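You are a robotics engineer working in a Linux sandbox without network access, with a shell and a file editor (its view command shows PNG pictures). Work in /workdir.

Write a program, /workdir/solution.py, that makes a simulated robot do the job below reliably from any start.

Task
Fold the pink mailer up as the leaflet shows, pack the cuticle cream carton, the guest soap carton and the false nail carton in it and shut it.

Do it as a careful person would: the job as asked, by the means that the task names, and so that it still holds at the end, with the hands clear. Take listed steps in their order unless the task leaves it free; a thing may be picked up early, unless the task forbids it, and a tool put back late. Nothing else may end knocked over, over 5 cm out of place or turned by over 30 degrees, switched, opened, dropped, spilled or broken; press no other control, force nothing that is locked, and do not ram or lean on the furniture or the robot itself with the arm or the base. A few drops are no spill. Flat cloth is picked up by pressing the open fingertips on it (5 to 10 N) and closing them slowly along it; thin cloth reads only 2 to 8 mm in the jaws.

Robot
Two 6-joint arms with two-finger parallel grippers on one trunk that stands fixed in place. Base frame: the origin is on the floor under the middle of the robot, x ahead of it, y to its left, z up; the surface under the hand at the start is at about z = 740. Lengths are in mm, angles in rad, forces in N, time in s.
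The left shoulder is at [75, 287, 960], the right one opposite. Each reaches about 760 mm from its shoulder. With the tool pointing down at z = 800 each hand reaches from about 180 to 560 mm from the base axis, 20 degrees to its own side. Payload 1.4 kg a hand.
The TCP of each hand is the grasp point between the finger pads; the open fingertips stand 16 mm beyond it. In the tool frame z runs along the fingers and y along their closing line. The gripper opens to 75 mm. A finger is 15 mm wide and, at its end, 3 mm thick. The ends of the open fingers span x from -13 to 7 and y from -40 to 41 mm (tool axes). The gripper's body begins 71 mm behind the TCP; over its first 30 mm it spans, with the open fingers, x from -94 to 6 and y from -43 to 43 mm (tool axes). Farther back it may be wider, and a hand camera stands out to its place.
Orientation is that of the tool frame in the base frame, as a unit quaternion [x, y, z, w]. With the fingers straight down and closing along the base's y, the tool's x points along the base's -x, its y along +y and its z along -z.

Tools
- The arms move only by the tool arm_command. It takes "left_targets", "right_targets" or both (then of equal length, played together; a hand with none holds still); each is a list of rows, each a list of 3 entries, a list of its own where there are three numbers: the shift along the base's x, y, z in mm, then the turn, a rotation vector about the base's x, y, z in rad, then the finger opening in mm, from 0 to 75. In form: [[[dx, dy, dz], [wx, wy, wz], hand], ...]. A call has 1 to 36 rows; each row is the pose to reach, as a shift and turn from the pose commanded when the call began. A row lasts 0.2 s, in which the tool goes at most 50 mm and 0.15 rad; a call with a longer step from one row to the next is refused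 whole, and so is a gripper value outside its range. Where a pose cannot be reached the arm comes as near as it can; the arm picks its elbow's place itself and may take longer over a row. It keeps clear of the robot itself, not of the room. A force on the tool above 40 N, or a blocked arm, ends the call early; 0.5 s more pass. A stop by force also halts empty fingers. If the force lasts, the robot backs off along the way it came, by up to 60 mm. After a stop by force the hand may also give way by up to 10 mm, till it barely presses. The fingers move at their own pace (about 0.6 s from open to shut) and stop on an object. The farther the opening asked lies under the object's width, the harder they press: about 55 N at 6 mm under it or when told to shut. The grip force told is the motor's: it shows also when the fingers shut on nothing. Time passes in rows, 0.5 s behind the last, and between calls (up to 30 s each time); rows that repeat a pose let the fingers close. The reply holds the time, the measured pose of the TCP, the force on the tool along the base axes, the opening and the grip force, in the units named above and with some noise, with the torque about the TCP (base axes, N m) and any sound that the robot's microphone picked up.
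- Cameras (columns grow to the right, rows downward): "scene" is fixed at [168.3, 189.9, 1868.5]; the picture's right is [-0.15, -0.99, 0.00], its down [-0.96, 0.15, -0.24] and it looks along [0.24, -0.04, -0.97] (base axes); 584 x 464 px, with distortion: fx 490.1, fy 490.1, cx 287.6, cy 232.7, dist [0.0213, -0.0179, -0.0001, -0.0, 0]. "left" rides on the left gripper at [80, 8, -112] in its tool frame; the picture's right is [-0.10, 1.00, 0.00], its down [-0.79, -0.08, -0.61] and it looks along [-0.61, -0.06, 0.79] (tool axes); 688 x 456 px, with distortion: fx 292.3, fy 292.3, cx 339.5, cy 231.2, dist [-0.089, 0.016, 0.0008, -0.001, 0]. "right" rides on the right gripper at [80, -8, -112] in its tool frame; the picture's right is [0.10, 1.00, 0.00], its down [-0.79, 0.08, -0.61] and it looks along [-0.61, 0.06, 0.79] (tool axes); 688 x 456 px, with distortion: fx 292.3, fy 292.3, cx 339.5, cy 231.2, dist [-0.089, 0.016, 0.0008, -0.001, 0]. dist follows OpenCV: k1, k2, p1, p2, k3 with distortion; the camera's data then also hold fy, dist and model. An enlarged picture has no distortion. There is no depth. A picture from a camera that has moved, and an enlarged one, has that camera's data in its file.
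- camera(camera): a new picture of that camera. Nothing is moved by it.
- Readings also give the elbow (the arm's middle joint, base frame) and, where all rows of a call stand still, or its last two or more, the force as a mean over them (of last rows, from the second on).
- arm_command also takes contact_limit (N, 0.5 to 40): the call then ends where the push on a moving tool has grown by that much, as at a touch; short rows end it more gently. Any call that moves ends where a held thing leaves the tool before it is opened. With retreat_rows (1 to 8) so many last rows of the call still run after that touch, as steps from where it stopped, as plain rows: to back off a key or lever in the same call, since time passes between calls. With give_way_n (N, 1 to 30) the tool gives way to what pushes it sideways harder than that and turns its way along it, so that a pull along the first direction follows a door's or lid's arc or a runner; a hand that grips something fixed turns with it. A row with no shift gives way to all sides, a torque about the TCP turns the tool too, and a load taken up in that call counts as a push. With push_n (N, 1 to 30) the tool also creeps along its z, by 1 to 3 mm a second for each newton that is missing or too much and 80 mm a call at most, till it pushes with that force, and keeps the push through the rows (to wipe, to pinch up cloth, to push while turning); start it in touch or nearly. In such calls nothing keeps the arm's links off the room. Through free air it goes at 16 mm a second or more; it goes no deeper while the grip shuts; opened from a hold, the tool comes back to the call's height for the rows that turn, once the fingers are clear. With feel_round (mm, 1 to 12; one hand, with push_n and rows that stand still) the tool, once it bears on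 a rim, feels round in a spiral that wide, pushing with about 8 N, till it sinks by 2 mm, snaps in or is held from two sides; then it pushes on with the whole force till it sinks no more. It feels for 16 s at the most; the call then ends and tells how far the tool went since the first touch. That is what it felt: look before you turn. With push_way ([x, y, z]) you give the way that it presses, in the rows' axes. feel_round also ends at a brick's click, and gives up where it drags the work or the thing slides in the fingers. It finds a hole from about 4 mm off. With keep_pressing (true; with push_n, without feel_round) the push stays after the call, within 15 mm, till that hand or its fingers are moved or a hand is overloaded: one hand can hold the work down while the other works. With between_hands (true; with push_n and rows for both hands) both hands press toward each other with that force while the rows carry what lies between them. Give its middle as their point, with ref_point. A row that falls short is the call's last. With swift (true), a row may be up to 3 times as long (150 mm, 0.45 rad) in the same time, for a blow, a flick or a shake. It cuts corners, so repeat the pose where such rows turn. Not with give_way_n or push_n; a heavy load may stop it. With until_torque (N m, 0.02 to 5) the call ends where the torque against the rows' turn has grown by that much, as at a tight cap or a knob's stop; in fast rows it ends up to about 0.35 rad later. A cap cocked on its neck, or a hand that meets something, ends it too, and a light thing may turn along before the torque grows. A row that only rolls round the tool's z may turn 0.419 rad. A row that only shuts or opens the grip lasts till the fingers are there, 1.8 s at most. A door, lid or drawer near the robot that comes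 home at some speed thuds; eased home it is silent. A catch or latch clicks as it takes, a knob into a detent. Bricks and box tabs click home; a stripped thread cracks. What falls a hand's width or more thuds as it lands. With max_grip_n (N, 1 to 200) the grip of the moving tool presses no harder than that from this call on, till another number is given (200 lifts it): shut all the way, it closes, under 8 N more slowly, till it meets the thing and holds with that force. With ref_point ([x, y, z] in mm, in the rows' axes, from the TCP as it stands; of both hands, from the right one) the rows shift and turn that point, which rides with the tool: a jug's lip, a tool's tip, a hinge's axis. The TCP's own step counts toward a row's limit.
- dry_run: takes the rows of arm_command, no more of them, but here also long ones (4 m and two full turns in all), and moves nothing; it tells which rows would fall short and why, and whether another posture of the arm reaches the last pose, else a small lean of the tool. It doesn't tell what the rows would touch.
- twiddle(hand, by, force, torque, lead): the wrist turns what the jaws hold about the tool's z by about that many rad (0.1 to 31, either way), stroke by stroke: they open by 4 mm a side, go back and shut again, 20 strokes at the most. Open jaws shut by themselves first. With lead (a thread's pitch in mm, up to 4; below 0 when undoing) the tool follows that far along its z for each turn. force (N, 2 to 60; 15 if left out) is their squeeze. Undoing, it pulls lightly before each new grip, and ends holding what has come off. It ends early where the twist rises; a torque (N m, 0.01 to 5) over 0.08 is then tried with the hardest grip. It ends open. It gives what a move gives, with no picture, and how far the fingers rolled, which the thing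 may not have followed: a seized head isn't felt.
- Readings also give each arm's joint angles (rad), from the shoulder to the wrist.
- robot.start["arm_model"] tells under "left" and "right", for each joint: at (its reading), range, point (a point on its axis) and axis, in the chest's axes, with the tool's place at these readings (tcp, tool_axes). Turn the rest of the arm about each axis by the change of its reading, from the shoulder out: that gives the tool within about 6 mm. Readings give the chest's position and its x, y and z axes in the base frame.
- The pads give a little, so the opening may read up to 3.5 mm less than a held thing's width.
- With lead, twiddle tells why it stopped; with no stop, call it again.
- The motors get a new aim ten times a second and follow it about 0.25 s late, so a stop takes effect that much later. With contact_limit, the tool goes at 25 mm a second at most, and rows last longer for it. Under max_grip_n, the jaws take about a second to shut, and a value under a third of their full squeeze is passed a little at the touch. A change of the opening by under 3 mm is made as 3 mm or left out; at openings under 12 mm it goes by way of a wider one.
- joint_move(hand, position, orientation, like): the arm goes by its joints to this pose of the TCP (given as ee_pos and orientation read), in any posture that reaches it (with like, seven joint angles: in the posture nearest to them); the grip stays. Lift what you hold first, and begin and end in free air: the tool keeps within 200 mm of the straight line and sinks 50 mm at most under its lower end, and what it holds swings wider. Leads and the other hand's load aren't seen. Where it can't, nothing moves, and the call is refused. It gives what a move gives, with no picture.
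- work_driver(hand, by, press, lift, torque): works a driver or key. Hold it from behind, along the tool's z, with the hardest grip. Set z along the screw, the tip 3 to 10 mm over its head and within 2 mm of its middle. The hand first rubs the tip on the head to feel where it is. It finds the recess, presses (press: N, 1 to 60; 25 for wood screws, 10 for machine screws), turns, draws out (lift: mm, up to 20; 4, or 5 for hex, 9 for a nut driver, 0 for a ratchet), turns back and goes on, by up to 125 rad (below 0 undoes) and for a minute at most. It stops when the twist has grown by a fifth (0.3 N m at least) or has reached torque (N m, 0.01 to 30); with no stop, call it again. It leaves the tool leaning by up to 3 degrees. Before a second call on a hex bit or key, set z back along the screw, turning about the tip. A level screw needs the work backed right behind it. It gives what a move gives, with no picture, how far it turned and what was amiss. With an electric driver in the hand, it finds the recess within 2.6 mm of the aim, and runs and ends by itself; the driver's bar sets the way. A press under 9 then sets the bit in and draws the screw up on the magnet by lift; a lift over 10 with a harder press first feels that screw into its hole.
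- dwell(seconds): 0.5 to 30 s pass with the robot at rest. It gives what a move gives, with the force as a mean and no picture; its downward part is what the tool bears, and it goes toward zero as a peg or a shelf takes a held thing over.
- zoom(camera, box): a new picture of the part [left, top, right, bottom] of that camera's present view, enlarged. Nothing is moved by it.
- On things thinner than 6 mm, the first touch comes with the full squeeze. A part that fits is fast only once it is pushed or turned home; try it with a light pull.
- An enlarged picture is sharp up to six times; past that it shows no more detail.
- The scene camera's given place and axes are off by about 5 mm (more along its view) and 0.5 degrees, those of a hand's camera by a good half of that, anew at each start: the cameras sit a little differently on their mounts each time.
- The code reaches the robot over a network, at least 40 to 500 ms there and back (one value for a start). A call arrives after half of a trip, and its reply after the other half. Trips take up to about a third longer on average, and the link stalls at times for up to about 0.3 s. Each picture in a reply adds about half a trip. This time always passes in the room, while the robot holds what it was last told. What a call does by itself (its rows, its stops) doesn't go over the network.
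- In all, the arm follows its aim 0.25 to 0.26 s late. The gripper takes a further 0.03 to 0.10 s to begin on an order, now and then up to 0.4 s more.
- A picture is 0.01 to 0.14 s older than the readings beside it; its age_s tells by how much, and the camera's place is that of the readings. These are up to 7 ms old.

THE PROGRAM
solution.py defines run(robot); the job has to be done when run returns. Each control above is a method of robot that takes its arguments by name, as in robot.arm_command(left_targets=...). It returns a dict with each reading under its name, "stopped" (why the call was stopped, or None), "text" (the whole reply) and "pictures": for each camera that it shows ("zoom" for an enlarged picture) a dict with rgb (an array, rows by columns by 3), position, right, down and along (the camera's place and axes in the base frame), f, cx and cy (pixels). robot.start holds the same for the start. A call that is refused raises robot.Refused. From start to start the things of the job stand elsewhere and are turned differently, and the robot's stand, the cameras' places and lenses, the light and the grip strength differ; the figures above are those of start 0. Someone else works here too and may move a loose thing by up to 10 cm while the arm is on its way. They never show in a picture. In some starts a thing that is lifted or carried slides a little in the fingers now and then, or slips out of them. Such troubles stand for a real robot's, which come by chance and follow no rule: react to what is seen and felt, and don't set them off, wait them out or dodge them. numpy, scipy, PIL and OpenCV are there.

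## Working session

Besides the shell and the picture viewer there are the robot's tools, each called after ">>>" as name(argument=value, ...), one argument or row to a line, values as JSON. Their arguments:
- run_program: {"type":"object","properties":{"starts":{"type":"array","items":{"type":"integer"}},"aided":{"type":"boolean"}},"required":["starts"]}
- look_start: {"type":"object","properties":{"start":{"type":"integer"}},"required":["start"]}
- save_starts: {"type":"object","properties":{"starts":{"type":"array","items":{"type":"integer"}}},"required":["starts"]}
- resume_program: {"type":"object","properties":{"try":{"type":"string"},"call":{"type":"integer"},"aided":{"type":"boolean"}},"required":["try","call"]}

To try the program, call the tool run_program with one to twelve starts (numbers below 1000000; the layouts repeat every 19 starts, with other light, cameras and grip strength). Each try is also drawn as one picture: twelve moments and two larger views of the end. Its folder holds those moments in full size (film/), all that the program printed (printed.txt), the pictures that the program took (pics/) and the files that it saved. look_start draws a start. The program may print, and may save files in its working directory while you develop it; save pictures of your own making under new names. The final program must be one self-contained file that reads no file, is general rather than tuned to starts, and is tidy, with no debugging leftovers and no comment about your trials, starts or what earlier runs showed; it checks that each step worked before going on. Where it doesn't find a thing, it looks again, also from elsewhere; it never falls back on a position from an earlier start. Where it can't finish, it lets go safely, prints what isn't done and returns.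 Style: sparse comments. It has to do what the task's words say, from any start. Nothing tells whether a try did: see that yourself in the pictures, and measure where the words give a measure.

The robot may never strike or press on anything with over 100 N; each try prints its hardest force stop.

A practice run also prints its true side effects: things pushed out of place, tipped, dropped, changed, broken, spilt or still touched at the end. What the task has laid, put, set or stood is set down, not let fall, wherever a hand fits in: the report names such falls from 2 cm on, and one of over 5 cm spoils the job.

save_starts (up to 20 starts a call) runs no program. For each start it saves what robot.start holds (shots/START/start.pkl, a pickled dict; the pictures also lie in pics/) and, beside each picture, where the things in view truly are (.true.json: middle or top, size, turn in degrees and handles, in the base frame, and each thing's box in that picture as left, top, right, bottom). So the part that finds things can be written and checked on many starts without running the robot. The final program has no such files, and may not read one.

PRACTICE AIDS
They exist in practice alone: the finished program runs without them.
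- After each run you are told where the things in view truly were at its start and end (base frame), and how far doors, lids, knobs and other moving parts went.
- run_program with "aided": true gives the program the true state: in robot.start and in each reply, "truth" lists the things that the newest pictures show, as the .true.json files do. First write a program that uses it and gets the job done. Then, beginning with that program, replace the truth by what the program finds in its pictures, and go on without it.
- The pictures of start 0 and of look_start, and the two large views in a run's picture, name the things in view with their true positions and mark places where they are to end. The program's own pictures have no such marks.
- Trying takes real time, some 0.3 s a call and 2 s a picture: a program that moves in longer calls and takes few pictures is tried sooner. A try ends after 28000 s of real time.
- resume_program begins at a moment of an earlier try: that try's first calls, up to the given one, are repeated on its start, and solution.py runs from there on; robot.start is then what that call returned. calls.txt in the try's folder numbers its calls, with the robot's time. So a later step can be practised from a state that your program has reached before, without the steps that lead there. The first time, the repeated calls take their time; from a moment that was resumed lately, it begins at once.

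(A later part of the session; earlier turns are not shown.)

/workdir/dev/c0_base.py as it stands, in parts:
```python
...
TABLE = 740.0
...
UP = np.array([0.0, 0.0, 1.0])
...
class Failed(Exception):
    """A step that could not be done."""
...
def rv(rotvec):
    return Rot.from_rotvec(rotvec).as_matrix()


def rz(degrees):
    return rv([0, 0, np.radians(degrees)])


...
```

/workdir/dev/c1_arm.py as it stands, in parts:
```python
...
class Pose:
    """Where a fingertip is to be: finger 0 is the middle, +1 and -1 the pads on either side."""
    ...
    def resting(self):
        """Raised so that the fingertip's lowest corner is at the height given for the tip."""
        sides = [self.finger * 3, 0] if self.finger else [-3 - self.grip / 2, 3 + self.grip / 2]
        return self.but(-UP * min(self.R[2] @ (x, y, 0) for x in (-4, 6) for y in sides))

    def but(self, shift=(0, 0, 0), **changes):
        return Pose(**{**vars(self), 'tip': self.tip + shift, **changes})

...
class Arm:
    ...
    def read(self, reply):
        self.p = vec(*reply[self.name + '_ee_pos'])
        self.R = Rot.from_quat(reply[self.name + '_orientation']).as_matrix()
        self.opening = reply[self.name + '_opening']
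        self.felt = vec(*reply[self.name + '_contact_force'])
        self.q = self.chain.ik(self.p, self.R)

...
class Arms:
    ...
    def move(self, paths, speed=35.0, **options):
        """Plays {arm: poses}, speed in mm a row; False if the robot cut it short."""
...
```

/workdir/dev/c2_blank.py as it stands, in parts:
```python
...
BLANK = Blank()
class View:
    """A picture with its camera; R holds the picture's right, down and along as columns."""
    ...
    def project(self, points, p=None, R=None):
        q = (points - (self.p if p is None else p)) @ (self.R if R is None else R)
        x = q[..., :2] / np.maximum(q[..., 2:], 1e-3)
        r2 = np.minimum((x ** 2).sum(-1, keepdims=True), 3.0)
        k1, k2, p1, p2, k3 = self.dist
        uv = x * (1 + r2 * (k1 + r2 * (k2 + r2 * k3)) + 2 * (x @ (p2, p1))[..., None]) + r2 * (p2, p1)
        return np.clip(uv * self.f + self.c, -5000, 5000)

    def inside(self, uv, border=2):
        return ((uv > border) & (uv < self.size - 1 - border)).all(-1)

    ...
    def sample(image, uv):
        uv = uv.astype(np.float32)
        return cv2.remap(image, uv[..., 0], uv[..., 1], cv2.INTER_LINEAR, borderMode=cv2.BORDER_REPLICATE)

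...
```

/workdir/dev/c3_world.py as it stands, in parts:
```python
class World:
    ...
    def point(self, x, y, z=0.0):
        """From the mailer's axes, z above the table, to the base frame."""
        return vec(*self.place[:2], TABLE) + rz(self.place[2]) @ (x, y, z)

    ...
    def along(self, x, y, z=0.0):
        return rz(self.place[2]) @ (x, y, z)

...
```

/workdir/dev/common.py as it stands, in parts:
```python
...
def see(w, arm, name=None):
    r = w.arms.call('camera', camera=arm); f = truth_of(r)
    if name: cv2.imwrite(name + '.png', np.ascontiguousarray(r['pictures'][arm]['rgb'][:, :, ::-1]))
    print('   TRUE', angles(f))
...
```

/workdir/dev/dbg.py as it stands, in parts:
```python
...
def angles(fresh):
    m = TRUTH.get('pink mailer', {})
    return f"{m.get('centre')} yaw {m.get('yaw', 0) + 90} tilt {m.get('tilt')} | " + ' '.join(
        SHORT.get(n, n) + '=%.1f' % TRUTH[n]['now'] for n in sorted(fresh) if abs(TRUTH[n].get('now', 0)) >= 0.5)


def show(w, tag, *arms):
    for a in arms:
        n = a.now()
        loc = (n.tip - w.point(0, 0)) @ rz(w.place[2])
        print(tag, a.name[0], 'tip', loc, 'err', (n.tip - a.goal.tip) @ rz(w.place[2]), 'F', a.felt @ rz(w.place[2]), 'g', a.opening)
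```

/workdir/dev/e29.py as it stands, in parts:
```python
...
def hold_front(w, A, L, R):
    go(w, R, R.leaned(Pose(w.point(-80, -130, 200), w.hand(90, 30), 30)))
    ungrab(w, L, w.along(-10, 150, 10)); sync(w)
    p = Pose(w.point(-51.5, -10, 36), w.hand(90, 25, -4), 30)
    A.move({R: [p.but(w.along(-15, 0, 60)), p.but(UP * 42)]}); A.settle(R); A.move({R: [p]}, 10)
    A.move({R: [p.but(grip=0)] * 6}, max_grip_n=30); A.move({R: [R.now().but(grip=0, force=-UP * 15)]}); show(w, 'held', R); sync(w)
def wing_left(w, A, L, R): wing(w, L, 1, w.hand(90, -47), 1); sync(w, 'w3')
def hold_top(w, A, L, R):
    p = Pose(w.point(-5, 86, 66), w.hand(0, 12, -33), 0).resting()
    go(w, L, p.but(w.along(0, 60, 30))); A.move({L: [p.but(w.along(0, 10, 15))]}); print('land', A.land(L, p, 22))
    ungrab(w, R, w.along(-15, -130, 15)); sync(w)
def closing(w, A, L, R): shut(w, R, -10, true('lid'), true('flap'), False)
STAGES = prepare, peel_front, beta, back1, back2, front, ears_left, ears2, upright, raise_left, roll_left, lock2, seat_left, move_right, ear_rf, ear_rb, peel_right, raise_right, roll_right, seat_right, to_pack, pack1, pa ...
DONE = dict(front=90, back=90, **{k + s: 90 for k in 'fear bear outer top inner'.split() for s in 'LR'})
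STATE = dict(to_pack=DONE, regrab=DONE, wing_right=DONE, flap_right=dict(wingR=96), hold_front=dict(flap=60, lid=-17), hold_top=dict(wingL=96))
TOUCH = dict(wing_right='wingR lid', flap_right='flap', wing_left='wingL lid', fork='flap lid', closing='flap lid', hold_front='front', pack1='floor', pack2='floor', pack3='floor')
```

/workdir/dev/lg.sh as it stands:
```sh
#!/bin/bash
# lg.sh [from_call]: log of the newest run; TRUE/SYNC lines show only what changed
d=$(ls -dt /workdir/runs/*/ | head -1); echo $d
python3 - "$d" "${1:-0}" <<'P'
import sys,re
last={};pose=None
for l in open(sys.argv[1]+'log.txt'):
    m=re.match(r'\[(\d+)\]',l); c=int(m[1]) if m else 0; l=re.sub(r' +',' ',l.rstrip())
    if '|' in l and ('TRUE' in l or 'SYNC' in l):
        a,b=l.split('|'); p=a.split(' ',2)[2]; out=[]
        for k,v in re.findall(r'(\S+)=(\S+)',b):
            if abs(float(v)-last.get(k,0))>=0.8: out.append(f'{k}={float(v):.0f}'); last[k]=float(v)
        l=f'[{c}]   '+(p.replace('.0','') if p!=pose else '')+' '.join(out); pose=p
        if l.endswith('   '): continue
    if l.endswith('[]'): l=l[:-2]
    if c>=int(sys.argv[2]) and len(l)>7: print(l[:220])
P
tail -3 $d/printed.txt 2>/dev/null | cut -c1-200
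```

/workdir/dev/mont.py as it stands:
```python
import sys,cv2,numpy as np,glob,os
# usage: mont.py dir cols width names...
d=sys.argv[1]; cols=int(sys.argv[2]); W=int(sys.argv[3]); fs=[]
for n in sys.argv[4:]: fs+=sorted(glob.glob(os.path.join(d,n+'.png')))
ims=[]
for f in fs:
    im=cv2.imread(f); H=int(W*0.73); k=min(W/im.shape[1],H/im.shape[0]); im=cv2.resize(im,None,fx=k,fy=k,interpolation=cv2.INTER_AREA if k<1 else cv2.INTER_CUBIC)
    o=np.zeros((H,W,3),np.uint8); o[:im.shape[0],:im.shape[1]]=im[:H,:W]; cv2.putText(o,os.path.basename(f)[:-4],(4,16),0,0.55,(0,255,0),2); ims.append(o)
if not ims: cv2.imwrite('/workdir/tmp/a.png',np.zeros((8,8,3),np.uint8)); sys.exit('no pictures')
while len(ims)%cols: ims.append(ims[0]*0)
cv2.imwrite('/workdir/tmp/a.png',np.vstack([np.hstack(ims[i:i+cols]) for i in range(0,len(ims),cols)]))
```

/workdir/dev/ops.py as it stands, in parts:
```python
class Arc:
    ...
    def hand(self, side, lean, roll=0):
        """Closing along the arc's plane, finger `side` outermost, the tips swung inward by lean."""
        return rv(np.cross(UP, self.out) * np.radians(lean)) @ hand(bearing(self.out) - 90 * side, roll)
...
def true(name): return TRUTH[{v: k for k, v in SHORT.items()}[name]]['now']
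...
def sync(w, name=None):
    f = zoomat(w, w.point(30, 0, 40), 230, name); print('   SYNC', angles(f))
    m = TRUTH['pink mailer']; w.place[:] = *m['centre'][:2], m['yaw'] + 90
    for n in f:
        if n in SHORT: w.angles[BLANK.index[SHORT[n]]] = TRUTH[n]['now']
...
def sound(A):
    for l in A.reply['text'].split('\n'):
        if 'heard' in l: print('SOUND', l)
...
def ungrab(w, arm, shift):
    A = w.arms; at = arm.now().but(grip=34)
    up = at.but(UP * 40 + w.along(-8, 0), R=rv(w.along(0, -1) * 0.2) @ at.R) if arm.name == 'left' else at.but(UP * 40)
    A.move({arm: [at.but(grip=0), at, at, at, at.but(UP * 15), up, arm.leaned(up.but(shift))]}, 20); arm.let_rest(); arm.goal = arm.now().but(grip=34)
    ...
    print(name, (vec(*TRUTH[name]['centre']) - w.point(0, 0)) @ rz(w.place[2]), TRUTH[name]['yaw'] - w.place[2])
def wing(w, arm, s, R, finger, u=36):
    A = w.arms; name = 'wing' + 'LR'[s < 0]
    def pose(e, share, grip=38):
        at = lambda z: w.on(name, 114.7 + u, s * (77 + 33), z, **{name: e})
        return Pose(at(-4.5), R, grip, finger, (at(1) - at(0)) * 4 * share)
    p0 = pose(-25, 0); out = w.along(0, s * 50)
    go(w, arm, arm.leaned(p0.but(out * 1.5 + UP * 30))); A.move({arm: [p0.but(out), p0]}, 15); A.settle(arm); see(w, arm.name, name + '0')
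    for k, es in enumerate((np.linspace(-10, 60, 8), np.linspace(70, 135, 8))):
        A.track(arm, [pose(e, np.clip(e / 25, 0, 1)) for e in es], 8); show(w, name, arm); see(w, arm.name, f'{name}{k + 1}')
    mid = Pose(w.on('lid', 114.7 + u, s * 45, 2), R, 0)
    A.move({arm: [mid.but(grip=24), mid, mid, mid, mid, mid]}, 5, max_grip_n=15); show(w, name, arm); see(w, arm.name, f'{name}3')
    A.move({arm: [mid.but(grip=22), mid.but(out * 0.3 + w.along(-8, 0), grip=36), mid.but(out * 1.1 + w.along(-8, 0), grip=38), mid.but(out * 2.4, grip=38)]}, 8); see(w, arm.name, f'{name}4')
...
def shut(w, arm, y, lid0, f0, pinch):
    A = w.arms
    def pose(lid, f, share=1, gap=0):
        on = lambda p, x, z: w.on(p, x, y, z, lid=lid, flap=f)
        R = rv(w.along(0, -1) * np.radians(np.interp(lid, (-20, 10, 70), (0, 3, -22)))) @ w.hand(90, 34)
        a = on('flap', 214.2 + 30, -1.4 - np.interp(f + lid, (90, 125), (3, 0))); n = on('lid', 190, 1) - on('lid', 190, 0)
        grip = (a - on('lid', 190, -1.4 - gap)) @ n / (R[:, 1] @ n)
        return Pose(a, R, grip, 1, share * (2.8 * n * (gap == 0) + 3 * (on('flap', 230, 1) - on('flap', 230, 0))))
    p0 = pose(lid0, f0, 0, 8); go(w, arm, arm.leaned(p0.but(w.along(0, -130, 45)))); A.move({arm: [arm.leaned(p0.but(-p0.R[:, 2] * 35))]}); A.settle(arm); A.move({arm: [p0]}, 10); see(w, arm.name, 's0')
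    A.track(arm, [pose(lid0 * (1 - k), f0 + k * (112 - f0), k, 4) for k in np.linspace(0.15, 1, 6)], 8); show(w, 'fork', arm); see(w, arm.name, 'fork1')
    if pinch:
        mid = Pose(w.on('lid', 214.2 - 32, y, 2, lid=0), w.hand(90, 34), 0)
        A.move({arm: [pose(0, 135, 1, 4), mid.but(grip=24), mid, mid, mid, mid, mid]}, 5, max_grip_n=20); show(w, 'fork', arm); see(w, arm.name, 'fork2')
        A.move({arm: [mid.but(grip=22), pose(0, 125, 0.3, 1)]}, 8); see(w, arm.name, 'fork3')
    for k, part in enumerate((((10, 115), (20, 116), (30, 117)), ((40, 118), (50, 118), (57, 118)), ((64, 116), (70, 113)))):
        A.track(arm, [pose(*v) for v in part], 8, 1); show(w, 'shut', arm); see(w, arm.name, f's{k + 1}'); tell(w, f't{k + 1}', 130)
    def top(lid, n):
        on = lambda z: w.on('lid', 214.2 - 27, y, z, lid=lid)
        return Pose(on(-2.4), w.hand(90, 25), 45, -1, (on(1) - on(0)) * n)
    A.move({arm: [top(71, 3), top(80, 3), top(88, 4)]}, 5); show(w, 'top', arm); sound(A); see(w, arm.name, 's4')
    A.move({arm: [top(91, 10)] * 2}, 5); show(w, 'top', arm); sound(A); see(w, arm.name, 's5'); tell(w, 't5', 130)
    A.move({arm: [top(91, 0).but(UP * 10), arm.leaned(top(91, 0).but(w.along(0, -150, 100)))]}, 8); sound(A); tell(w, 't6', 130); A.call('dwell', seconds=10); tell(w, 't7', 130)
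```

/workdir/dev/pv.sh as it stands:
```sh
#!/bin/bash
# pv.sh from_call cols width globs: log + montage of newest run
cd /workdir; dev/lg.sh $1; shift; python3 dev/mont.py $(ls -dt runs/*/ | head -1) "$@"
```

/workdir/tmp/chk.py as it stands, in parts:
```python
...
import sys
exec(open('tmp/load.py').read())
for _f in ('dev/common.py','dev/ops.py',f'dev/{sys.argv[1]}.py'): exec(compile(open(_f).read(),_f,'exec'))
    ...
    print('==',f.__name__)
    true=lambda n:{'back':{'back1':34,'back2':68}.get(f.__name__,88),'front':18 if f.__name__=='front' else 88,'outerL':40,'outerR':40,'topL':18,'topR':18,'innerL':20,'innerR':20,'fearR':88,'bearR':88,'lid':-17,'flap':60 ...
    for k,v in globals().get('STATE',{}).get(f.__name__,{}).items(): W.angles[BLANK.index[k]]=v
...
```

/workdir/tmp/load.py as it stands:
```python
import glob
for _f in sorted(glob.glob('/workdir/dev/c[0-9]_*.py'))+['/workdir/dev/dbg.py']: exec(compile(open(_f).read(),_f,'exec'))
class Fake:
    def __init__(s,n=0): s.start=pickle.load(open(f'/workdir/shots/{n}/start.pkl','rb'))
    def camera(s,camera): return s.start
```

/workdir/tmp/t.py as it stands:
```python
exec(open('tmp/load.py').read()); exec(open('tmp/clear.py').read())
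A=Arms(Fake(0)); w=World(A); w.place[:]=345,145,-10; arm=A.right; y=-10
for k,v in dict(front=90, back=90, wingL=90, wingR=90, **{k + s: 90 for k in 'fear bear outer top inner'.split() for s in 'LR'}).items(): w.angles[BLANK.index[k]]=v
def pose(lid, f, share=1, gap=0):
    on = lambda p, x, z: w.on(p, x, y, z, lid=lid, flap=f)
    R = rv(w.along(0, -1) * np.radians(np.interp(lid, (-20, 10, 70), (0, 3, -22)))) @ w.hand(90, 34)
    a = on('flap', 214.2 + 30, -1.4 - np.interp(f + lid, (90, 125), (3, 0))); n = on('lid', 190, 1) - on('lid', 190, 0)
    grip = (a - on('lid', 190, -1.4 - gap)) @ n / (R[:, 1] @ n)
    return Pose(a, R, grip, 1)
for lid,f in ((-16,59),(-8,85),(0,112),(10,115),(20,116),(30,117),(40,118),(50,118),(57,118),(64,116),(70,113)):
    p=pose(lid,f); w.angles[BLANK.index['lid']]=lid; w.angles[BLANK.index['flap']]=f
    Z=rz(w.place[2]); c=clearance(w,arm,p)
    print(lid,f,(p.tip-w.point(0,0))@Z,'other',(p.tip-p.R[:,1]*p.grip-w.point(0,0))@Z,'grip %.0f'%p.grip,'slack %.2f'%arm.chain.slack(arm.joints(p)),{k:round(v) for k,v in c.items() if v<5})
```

```bash
cd /workdir && sed -i 's/np.interp(lid, (-20, 10, 70), (0, 3, -22))/np.interp(lid, (-20, 20, 70), (0, 0, 34))/' dev/ops.py tmp/t.py && python3 tmp/t.py && python3 - <<'P'
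s=open('/workdir/dev/ops.py').read()
s=s.replace("((64, 116), (70, 113))","((62, 117), (66, 115))")
old=s[s.index("    def top(lid, n):"):s.index("    A.move({arm: [top(91, 10)] * 2}, 5)")]
new='''    def top(lid, n):
        on = lambda z: w.on('lid', 214.2 - 30, y, z, lid=lid)
        return Pose(on(-1.4), rv(w.along(0, -1) * np.radians(np.interp(lid, (66, 90), (30, 38)))) @ w.hand(90, 34), np.interp(lid, (66, 76), (38, 0)) * 0 + 60, -1, (on(1) - on(0)) * n)
    A.move({arm: [top(67, 3), top(72, 3)]}, 5); show(w, 'top', arm); see(w, arm.name, 's3b')
    def top(lid, n):
        on = lambda z: w.on('lid', 214.2 - 30, y, z, lid=lid)
        return Pose(on(-2.4), rv(w.along(0, -1) * np.radians(np.interp(lid, (72, 84), (30, -5)))) @ w.hand(90, 34), 60, -1, (on(1) - on(0)) * n)
    A.move({arm: [top(78, 3), top(84, 3), top(88, 4)]}, 5); show(w, 'top', arm); sound(A); see(w, arm.name, 's4')
'''
s=s.replace(old,new)
open('/workdir/dev/ops.py','w').write(s)
P
dev/mk.sh e29 083 hold_front
```

```text
-16 59 [ 61.7 -10.  185.2] other [ 87.5 -10.  185.2] grip 26 slack 0.38 {('finger', 'flap'): -1}
-8 85 [ 37.1 -10.  174.2] other [ 68.3 -10.  174.2] grip 31 slack 0.55 {('finger', 'flap'): -1}
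0 112 [ 22.7 -10.  155.2] other [ 52.9 -10.  155.2] grip 30 slack 0.68 {('finger', 'lid'): 0, ('finger', 'flap'): -1}
10 115 [  8.8 -10.  146.5] other [ 38.5 -10.  146.5] grip 30 slack 0.76 {('finger', 'lid'): -1, ('finger', 'flap'): -1}
20 116 [ -4.4 -10.  137.5] other [ 26.5 -10.  137.5] grip 31 slack 0.83 {('finger', 'lid'): -1, ('finger', 'flap'): -1}
30 117 [-15.8 -10.  126.4] other [ 15.3 -10.  130.1] grip 31 slack 0.97 {('finger', 'lid'): -1, ('finger', 'flap'): -1}
40 118 [-25.  -10.  113.5] other [  6. -10. 121.] grip 32 slack 1.09 {('finger', 'lid'): -1, ('finger', 'flap'): -1}
50 118 [-32.3 -10.   99.5] other [ -1.6 -10.  110.9] grip 33 slack 1.19 {('finger', 'lid'): -1, ('finger', 'flap'): -1}
57 118 [-36. -10.  89.] other [ -5.5 -10.  103.3] grip 34 slack 1.19 {('finger', 'lid'): -1, ('finger', 'flap'): -1}
64 116 [-39.3 -10.   78.2] other [ -9.  -10.   95.7] grip 35 slack 1.14 {('finger', 'lid'): -1, ('finger', 'flap'): -1}
70 113 [-41.8 -10.   68.6] other [-11.5 -10.   89. ] grip 37 slack 1.11 {('finger', 'front'): 4, ('finger', 'lid'): -1, ('finger', 'flap'): -1}
083_start0 745
```

```bash
cd /workdir && python3 - <<'P'
s=open('/workdir/dev/ops.py').read()
old=s[s.index("    def top(lid, n):"):s.index("    A.move({arm: [top(91, 10)] * 2}, 5)")]
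new='''    def top(lid, n):
        on = lambda z: w.on('lid', 214.2 - 30, y, z, lid=lid)
        return Pose(on(-2.4), rv(w.along(0, -1) * np.radians(np.interp(lid, (66, 76), (30, 0)))) @ w.hand(90, 34), np.interp(lid, (66, 72), (38, 52)), -1, (on(1) - on(0)) * n)
    A.move({arm: [top(67, 3), top(72, 3), top(76, 3)]}, 5); show(w, 'top', arm); see(w, arm.name, 's3b')
    A.move({arm: [top(82, 3).resting(), top(88, 4).resting()]}, 5); show(w, 'top', arm); sound(A); see(w, arm.name, 's4')
'''
s=s.replace(old,new)
open('/workdir/dev/ops.py','w').write(s)
P
dev/mk.sh e29 083 hold_front
```

```text
083_start0 745
```

>>> resume_program(
  try="083_start0",
  call=745,
  aided=true,
)

```text
start 0: the program ran to its end; ended at 1266 s after 85 calls; force stops 0; side effects: none; picture: runs/084_start0/film.png
truly, at the start (base frame, mm): pink mailer middle [381.0, 204.0, 741.0], turned -89.0 degrees; cuticle cream carton middle [433.0, -132.0, 753.0], turned 134.0 degrees; pink mailer top [385.0, 204.0, 743.0], turned -89.0 degrees; guest soap carton middle [389.0, -173.0, 752.0], turned 134.0 degrees; false nail carton middle [344.0, -216.0, 752.0], turned 134.0 degrees; gift tray middle [389.0, -173.0, 746.0], turned 134.0 degrees; pink mailer right front ear middle [301.0, 95.0, 741.0], turned to -0.0 degrees (shut 90.0, open 0.0); pink mailer right inner wall middle [384.0, 15.0, 741.0], turned to -0.0 degrees (shut 90.0, open 0.0); pink mailer front wall middle [299.0, 202.0, 741.0], turned to 0.0 degrees (shut 90.0, open 0.0); pink mailer right outer wall middle [383.0, 84.0, 741.0], turned to -0.0 degrees (shut 90.0, open 0.0); pink mailer right wall top middle [383.0, 49.0, 741.0], turned to -0.0 degrees (shut 90.0, open 0.0); pink mailer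 right back ear middle [464.0, 97.0, 741.0], turned to 0.0 degrees (shut 90.0, open 0.0); pink mailer left front ear middle [298.0, 310.0, 741.0], turned to -0.0 degrees (shut 90.0, open 0.0); pink mailer back wall middle [464.0, 205.0, 741.0], turned to -0.0 degrees (shut 90.0, open 0.0); pink mailer left outer wall middle [379.0, 324.0, 741.0], turned to -0.0 degrees (shut 90.0, open 0.0); pink mailer left wall top middle [379.0, 358.0, 741.0], turned to -0.0 degrees (shut 90.0, open 0.0)
truly, at the end (base frame, mm): pink mailer middle [354.0, 132.0, 742.0], turned -117.0 degrees; guest soap carton middle [330.0, 96.0, 752.0], turned -117.0 degrees; false nail carton middle [360.0, 159.0, 751.0], turned -115.0 degrees; pink mailer left front ear middle [366.0, 221.0, 772.0], turned to 89.4 degrees (shut 90.0, open 0.0); pink mailer left wall top middle [392.0, 208.0, 804.0], turned to 95.1 degrees (shut 90.0, open 0.0); pink mailer left lid wing middle [399.0, 219.0, 817.0], turned to -23.0 degrees (shut 90.0, open 0.0); pink mailer left outer wall middle [394.0, 211.0, 773.0], turned to 89.5 degrees (shut 90.0, open 0.0); pink mailer left inner wall middle [390.0, 205.0, 773.0], turned to 84.3 degrees (shut 90.0, open 0.0); pink mailer tuck flap middle [310.0, 154.0, 783.0], turned to 94.4 degrees (shut 90.0, open 0.0); pink mailer front wall middle [307.0, 155.0, 773.0], turned to 89.2 degrees (shut 90.0, open 0.0); pink mailer lid middle [354.0, 132.0, 808.0], turned to 84.8 degrees (shut 90.0, open 0.0); pink mailer right wall top middle [316.0, 55.0, 804.0], turned to 94.6 degrees (shut 90.0, open 0.0); pink mailer back wall middle [399.0, 109.0, 773.0], turned to 91.1 degrees (shut 90.0, open 0.0); pink mailer right lid wing middle [318.0, 63.0, 785.0], turned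 to 89.7 degrees (shut 90.0, open 0.0); pink mailer right outer wall middle [314.0, 53.0, 773.0], turned to 89.6 degrees (shut 90.0, open 0.0); pink mailer right inner wall middle [318.0, 59.0, 773.0], turned to 84.7 degrees (shut 90.0, open 0.0)
truly, parts that move: pink mailer right front ear turns from 90 (shut) to 0 (open) degrees: -0 at the start, -0 to 89.5 on the way, 89.4 at the end; pink mailer right inner wall turns from 90 (shut) to 0 (open) degrees: -0 at the start, -0 to 84.7 on the way, 84.7 at the end; pink mailer front wall turns from 90 (shut) to 0 (open) degrees: 0 at the start, 0 to 91.2 on the way, 89.2 at the end; pink mailer right outer wall turns from 90 (shut) to 0 (open) degrees: -0 at the start, -0 to 89.6 on the way, 89.6 at the end; pink mailer right wall top turns from 90 (shut) to 0 (open) degrees: -0 at the start, -0 to 94.8 on the way, 94.6 at the end; pink mailer right back ear turns from 90 (shut) to 0 (open) degrees: 0 at the start, 0 to 0 on the way, 0 at the end; pink mailer left front ear turns from 90 (shut) to 0 (open) degrees: -0 at the start, -0 to 89.8 on the way, 89.4 at the end; pink mailer back wall turns from 90 (shut) to 0 (open) degrees: -0 at the start, -0 to 91.2 on the way, 91.1 at the end
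```

```bash
cd /workdir && dev/pv.sh 745 4 400 'wingL[024]' s0 fork1 's[1-5]' s3b t7
```

```text
/workdir/runs/084_start0/
[745] == hold_front
[749]   [346, 147, 741] yaw -8 tilt 0 fearL=89 innerL=86 outerL=90 topL=93 lid=-16 innerR=85 wingR=90 outerR=90 topR=95 flap=59
[756] held r tip [-54.2 -8.6 36.7] err [-1.1 -0. -0.4] F [-1. -3.3 15.8] g 2.7
[757]   [348, 146, 744] yaw -9 tilt 3 back=89 front=90
[757] == wing_left
[763]   [348, 147, 744] yaw -9 tilt 3 lid=-14 fearR=89
[767] wingL l tip [ 38.9 96. 107.9] err [-4.7 -2.3 1.4] F [ 4.3 4.2 -1.9] g 36.9
[768]   [347, 147, 747] yaw -9 tilt 6 back=91 front=91 wingL=16 lid=-4
[772] wingL l tip [ 38. 57.2 109.6] err [ 9.8 -0.8 3. ] F [2.8 3. 1.1] g 36.9
[773]   [347, 146, 746] yaw -9 tilt 5 wingL=14 lid=9
[774] wingL l tip [ 63.6 45.1 101.8] err [3.2 0.1 2.1] F [-4.6 -2.1 -0.1] g 0.0
[775]   [347, 146, 745] yaw -9 tilt 4 front=90 wingL=4 lid=2 flap=54
[777]   [347, 147, 745] yaw -9 tilt 4 
[778] == hold_top
[778] way 2 0.1s
[792] land -1.6126276916133975
[794]   [348, 143, 741] yaw -12 tilt 0 back=90 wingL=-3 lid=-4
[794] == closing
[801]   [349, 143, 741] yaw -12 tilt 0 wingL=-2 lid=-3
[804] fork r tip [ 25.9 -13.9 152.6] err [-0.5 -9.9 -2.8] F [-0.6 -1.9 6.9] g 33.8
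[805]   [350, 144, 742] yaw -14 tilt 0 wingL=-4 lid=3 flap=112
[808] shut r tip [-12.8 -10.1 126.4] err [ 3.3 -2.8 -0.5] F [2.1 4. 5.6] g 30.8
[809]   [359, 143, 741] yaw -24 tilt 0 wingL=-11 lid=28 flap=118
[813] shut r tip [-34.5 -11.5 91.4] err [ 3.4 -3.5 1.6] F [-0.1 -0.5 5.7] g 31.9
[814]   [361, 136, 741] yaw -27 tilt 0 wingL=-4 lid=56 flap=111
[817] shut r tip [-38.1 -10.8 76.6] err [ 2.6 -1.8 0.7] F [-0.6 0.8 3. ] g 33.4
[818]   [362, 136, 741] yaw -27 tilt 0 innerL=84 wingL=-9 topL=95 lid=65 flap=109
[820] top r tip [-9.8 -9.8 86.1] err [4.9 0.2 1.8] F [ 0.5 -1.6 3. ] g 52.1
[821]   [360, 135, 742] yaw -27 tilt 0 wingL=-13 lid=71 flap=104
[822] top r tip [-17.4 -13.3 71.6] err [-0.2 -3.3 -1.8] F [ 0.4 -0.3 4.7] g 52.1
[823]   [354, 132, 742] yaw -27 tilt 0 wingL=-22 lid=84 flap=95
[824] top r tip [-18.3 -13.4 65.3] err [-0.8 -3.4 -1.1] F [-0.5 -3.4 16.5] g 51.7
[825]   [354, 132, 741] yaw -27 tilt 0 wingL=-25 lid=89 flap=91
[828]   [354, 132, 742] yaw -27 tilt 0 back=91 wingL=-23 lid=85 flap=94
```

View /workdir/tmp/a.png

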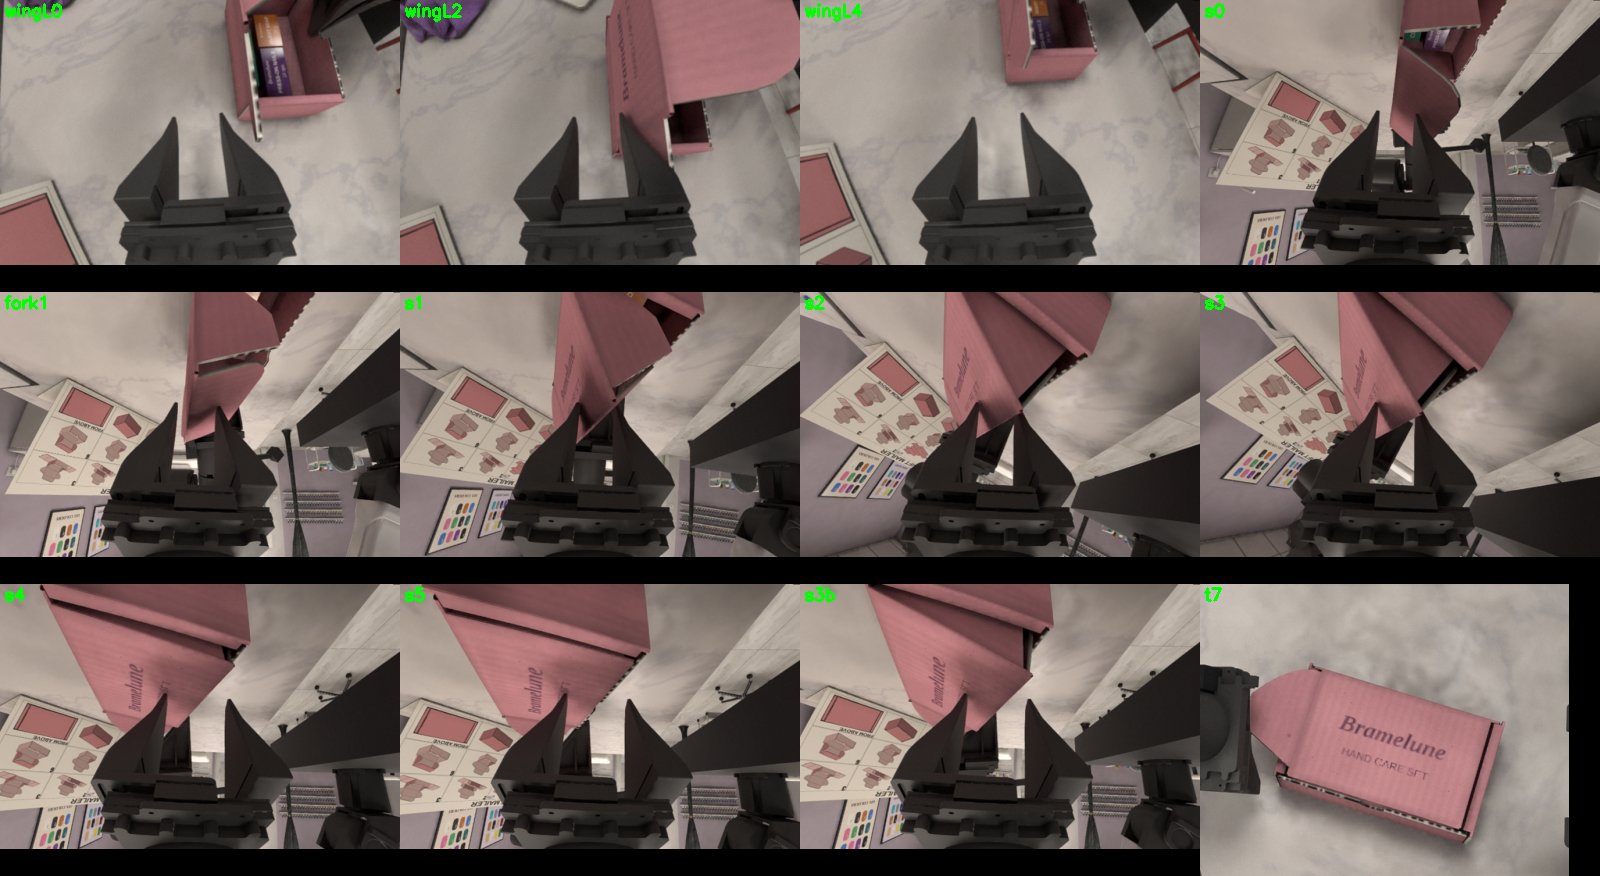

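```bash
cd /workdir; python3 - <<'P'
s=open('/workdir/dev/ops.py').read()
s=s.replace("def wing(w, arm, s, R, finger, u=36):","def wing(w, arm, s, R, finger, u=46, give=6):")
s=s.replace("at = lambda z: w.on(name, 114.7 + u, s * (77 + 33), z, **{name: e})","at = lambda z: w.on(name, 114.7 + u, s * (77 + 34), z, **{name: e}, lid=lid + give * np.interp(e, (-10, 25, 70, 120), (0, 1, 1, 0)))")
s=s.replace("A = w.arms; name = 'wing' + 'LR'[s < 0]\n","A = w.arms; name = 'wing' + 'LR'[s < 0]; lid = w.angles[BLANK.index['lid']]\n")
open('/workdir/dev/ops.py','w').write(s)
s=open('/workdir/dev/e29.py').read()
s=s.replace("Pose(w.point(-51.5, -10, 36), w.hand(90, 25, -4), 30)","Pose(w.point(-51.5, -5, 24), w.hand(90, 25, 2), 22)").replace("p.but(w.along(-15, 0, 60)), p.but(UP * 42)","p.but(w.along(-15, 0, 70)), p.but(UP * 52)").replace("force=-UP * 15)]}); show(w, 'held'","force=w.along(2, 0, -20))]}); show(w, 'held'")
s=s.replace("wing(w, L, 1, w.hand(90, -47), 1)","wing(w, L, 1, w.hand(90, -47), 1, 46, 14)")
s=s.replace("    ungrab(w, R, w.along(-15, -130, 15)); sync(w)","    ungrab(w, R, w.along(-15, -130, 25)); sync(w)")
s=s.replace("def closing(w, A, L, R): shut(","def closing(w, A, L, R):\n    if true('wingL') < 80: raise Failed('wing')\n    shut(")
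open('/workdir/dev/e29.py','w').write(s)
P
sed -i "s/'fearR':88,/'fearR':88,'wingL':90,/" tmp/chk.py; sed -i 's/flap_right=dict(wingR=96), hold_front=dict(flap=60, lid=-17)/hold_front=dict(DONE, wingR=90, flap=60, lid=-17)/' dev/e29.py; python3 tmp/chk.py e29 '(345,145,-10)' hold_front:hold_top g; dev/mk.sh e29 083 hold_front
```

```text
== hold_front
  near: l/finger/fearL -1 at [-27  85  34]; l/finger/outerL -1 at [-27  85  34]; l/finger/topL -1 at [-27  85  34]; l/finger/innerL -1 at [-27  85  34]
== wing_left
  !! l slow slack 0.04 j4 at [ 83. 156. 103.]
  near: 
== hold_top
land 0
  near: l/finger/outerL 0 at [-5 86 69]; l/finger/topL 0 at [-5 86 69]; l/finger/innerL 4 at [-5 86 69]; r/finger/front -1 at [-51  -1  30]
083_start0 745
```

>>> resume_program(
  try="083_start0",
  call=745,
  aided=true,
)

```text
start 0: the program ran to its end; ended at 1263 s after 83 calls; force stops 0; side effects: gift left roll is still touched; picture: runs/085_start0/film.png
truly, at the start (base frame, mm): pink mailer middle [381.0, 204.0, 741.0], turned -89.0 degrees; cuticle cream carton middle [433.0, -132.0, 753.0], turned 134.0 degrees; pink mailer top [385.0, 204.0, 743.0], turned -89.0 degrees; guest soap carton middle [389.0, -173.0, 752.0], turned 134.0 degrees; false nail carton middle [344.0, -216.0, 752.0], turned 134.0 degrees; gift tray middle [389.0, -173.0, 746.0], turned 134.0 degrees; pink mailer right front ear middle [301.0, 95.0, 741.0], turned to -0.0 degrees (shut 90.0, open 0.0); pink mailer right inner wall middle [384.0, 15.0, 741.0], turned to -0.0 degrees (shut 90.0, open 0.0); pink mailer front wall middle [299.0, 202.0, 741.0], turned to 0.0 degrees (shut 90.0, open 0.0); pink mailer right outer wall middle [383.0, 84.0, 741.0],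 turned to -0.0 degrees (shut 90.0, open 0.0); pink mailer right wall top middle [383.0, 49.0, 741.0], turned to -0.0 degrees (shut 90.0, open 0.0); pink mailer right back ear middle [464.0, 97.0, 741.0], turned to 0.0 degrees (shut 90.0, open 0.0); pink mailer left front ear middle [298.0, 310.0, 741.0], turned to -0.0 degrees (shut 90.0, open 0.0); pink mailer back wall middle [464.0, 205.0, 741.0], turned to -0.0 degrees (shut 90.0, open 0.0); pink mailer left outer wall middle [379.0, 324.0, 741.0], turned to -0.0 degrees (shut 90.0, open 0.0); pink mailer left wall top middle [379.0, 358.0, 741.0], turned to -0.0 degrees (shut 90.0, open 0.0)
truly, at the end (base frame, mm): pink mailer middle [347.0, 148.0, 741.0], turned -98.0 degrees; cuticle cream carton middle [383.0, 146.0, 752.0], turned -98.0 degrees; false nail carton middle [347.0, 175.0, 751.0], turned -97.0 degrees; pink mailer left wall top middle [359.0, 233.0, 804.0], turned to 93.4 degrees (shut 90.0, open 0.0); pink mailer left lid wing middle [359.0, 223.0, 779.0], turned to 92.4 degrees (shut 90.0, open 0.0); pink mailer left outer wall middle [359.0, 236.0, 773.0], turned to 89.6 degrees (shut 90.0, open 0.0); pink mailer left inner wall middle [358.0, 229.0, 773.0], turned to 86.0 degrees (shut 90.0, open 0.0); pink mailer left front ear middle [330.0, 236.0, 772.0], turned to 89.4 degrees (shut 90.0, open 0.0); pink mailer lid middle [348.0, 148.0, 802.0], turned to 91.2 degrees (shut 90.0, open 0.0); pink mailer tuck flap middle [299.0, 155.0, 772.0], turned to 88.4 degrees (shut 90.0, open 0.0); pink mailer front wall middle [296.0, 155.0, 773.0], turned to 89.3 degrees (shut 90.0, open 0.0); pink mailer back wall middle [398.0, 141.0, 773.0], turned to 91.1 degrees (shut 90.0, open 0.0);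 pink mailer right wall top middle [336.0, 64.0, 804.0], turned to 94.7 degrees (shut 90.0, open 0.0); pink mailer right front ear middle [307.0, 68.0, 772.0], turned to 89.4 degrees (shut 90.0, open 0.0); pink mailer right outer wall middle [336.0, 60.0, 773.0], turned to 89.6 degrees (shut 90.0, open 0.0); pink mailer right lid wing middle [339.0, 72.0, 779.0], turned to 89.8 degrees (shut 90.0, open 0.0)
truly, parts that move: pink mailer right front ear turns from 90 (shut) to 0 (open) degrees: -0 at the start, -0 to 89.5 on the way, 89.4 at the end; pink mailer right inner wall turns from 90 (shut) to 0 (open) degrees: -0 at the start, -0 to 84.7 on the way, 84.7 at the end; pink mailer front wall turns from 90 (shut) to 0 (open) degrees: 0 at the start, 0 to 91.2 on the way, 89.3 at the end; pink mailer right outer wall turns from 90 (shut) to 0 (open) degrees: -0 at the start, -0 to 89.6 on the way, 89.6 at the end; pink mailer right wall top turns from 90 (shut) to 0 (open) degrees: -0 at the start, -0 to 94.7 on the way, 94.7 at the end; pink mailer right back ear turns from 90 (shut) to 0 (open) degrees: 0 at the start, 0 to 0 on the way, 0 at the end; pink mailer left front ear turns from 90 (shut) to 0 (open) degrees: -0 at the start, -0 to 90 on the way, 89.4 at the end; pink mailer back wall turns from 90 (shut) to 0 (open) degrees: -0 at the start, -0 to 91.2 on the way, 91.1 at the end
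```

```bash
cd /workdir && dev/pv.sh 745 4 400 'wingL[0124]' s2 s3b s5 t7
```

```text
/workdir/runs/085_start0/
[745] == hold_front
[749]   [346, 147, 741] yaw -8 tilt 0 bearL=89 fearL=89 innerL=86 outerL=90 topL=93 fearR=89 wingR=90 outerR=90 topR=95 flap=59
[756] held r tip [-53.4 -7.7 21.1] err [-0.9 -3. -2.1] F [-0.9 0.4 24.4] g 2.3
[757]   [347, 148, 742] yaw -8 tilt 0 back=89 front=91 innerR=85
[757] == wing_left
[763]   wingL=2
[767] wingL l tip [ 25.6 96.7 108.8] err [-5.9 0. -2.9] F [ 3.4 4.6 -1.3] g 36.9
[768]   [347, 148, 742] yaw -8 tilt 1 back=91 wingL=56
[772] wingL l tip [ 42.1 58. 117.9] err [1.1 0. 1.6] F [-3.7 0.8 1.7] g 37.2
[773]   [347, 148, 741] yaw -8 tilt 0 wingL=135 lid=-14
[774] wingL l tip [ 55.6 44.1 109.8] err [-7.5 -0.9 0.5] F [-7.6 0.7 2.2] g 6.8
[775]   wingL=172 lid=-4
[777]   [347, 148, 742] yaw -8 tilt 0 back=89 wingL=92
[778] == hold_top
[790] land -1.6702558301209365
[792]   [348, 148, 741] yaw -8 tilt 0 
[792] == closing
[799]   [347, 148, 741] yaw -8 tilt 0 lid=-6 flap=62
[802] fork r tip [ 26.7 -11.7 151.7] err [ 0.3 -3.4 -3.8] F [-2.9 -4.6 4.2] g 34.6
[803]   flap=117
[806] shut r tip [-14.8 -11.6 124.7] err [-2.8 -3.9 -2.5] F [1.2 2.1 5.9] g 30.0
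[807]   back=91 lid=28 flap=122
[811] shut r tip [-36.4 -12.8 86.4] err [-1. -6.6 -3.7] F [-2.3 -2.2 5.6] g 31.9
[812]   lid=58
[815] shut r tip [-38.4 -12.5 72.9] err [ 0.8 -4.6 -3.2] F [-3.2 -5.1 4.8] g 33.8
[816]   lid=66 flap=122
[818] top r tip [-8.2 -8.5 85.3] err [6.1 1.5 0.7] F [-0.5 -3.4 3.2] g 52.4
[819]   [348, 148, 741] yaw -8 tilt 0 front=90 lid=69 flap=105
[820] top r tip [-14.8 -10.3 71.5] err [ 2.2 -0.3 -2.1] F [ 1.3 -0.1 4.9] g 52.4
[821]   [347, 148, 741] yaw -8 tilt 0 lid=83 flap=96
[822] top r tip [-16.9 -12. 62.6] err [ 0.3 -2. -4. ] F [ 0.3 -0.1 14.8] g 52.1
[823]   lid=92 flap=88
```

View /workdir/tmp/a.png

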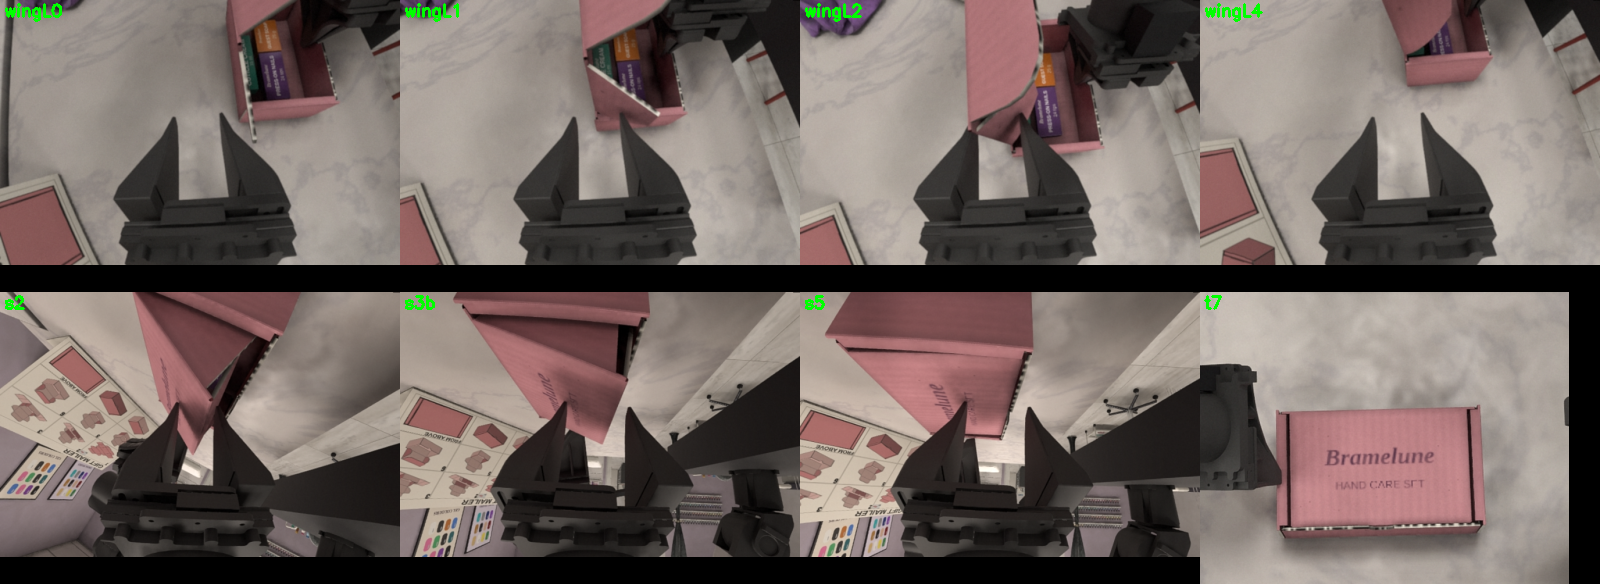

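```bash
cd /workdir && grep heard runs/085_start0/trace.txt | cut -c1-160
cp dev/ops.py dev/ops_085.py; cp dev/e29.py dev/e29_085.py; cat > tmp/t.py <<'E'
exec(open('tmp/load.py').read())
ims=[]
for n in range(19):
    s=Fake(n).start; v=View(s['pictures']['scene']); cell=3.2
    y,x=np.meshgrid(np.arange(750,-450,-cell),np.arange(850,50,-cell))
    uv=v.project(np.stack([x,y,np.full_like(x,TABLE)],-1)); im=v.sample(np.asarray(s['pictures']['scene']['rgb']),uv); im[~v.inside(uv)]=0
    im=np.ascontiguousarray(im[:,:,::-1])
    px=lambda P:np.int32(np.c_[(750-P[:,1])/cell,(850-P[:,0])/cell])
    for poly in BLANK.outline: cv2.polylines(im,[px(poly@rz(-15)[:2,:2].T+(345,260))],True,(0,255,0),1)
    for X in (200,600): cv2.polylines(im,[px(np.array([(X,750),(X,-450)]))],False,(255,255,0),1)
    cv2.putText(im,str(n),(4,16),0,0.6,(0,255,255),2); ims.append(im)
ims.append(ims[0]*0)
cv2.imwrite('tmp/a.png',np.vstack([np.hstack(ims[i:i+4]) for i in range(0,20,4)]))
E
python3 tmp/t.py
```

```text
(no output)
```

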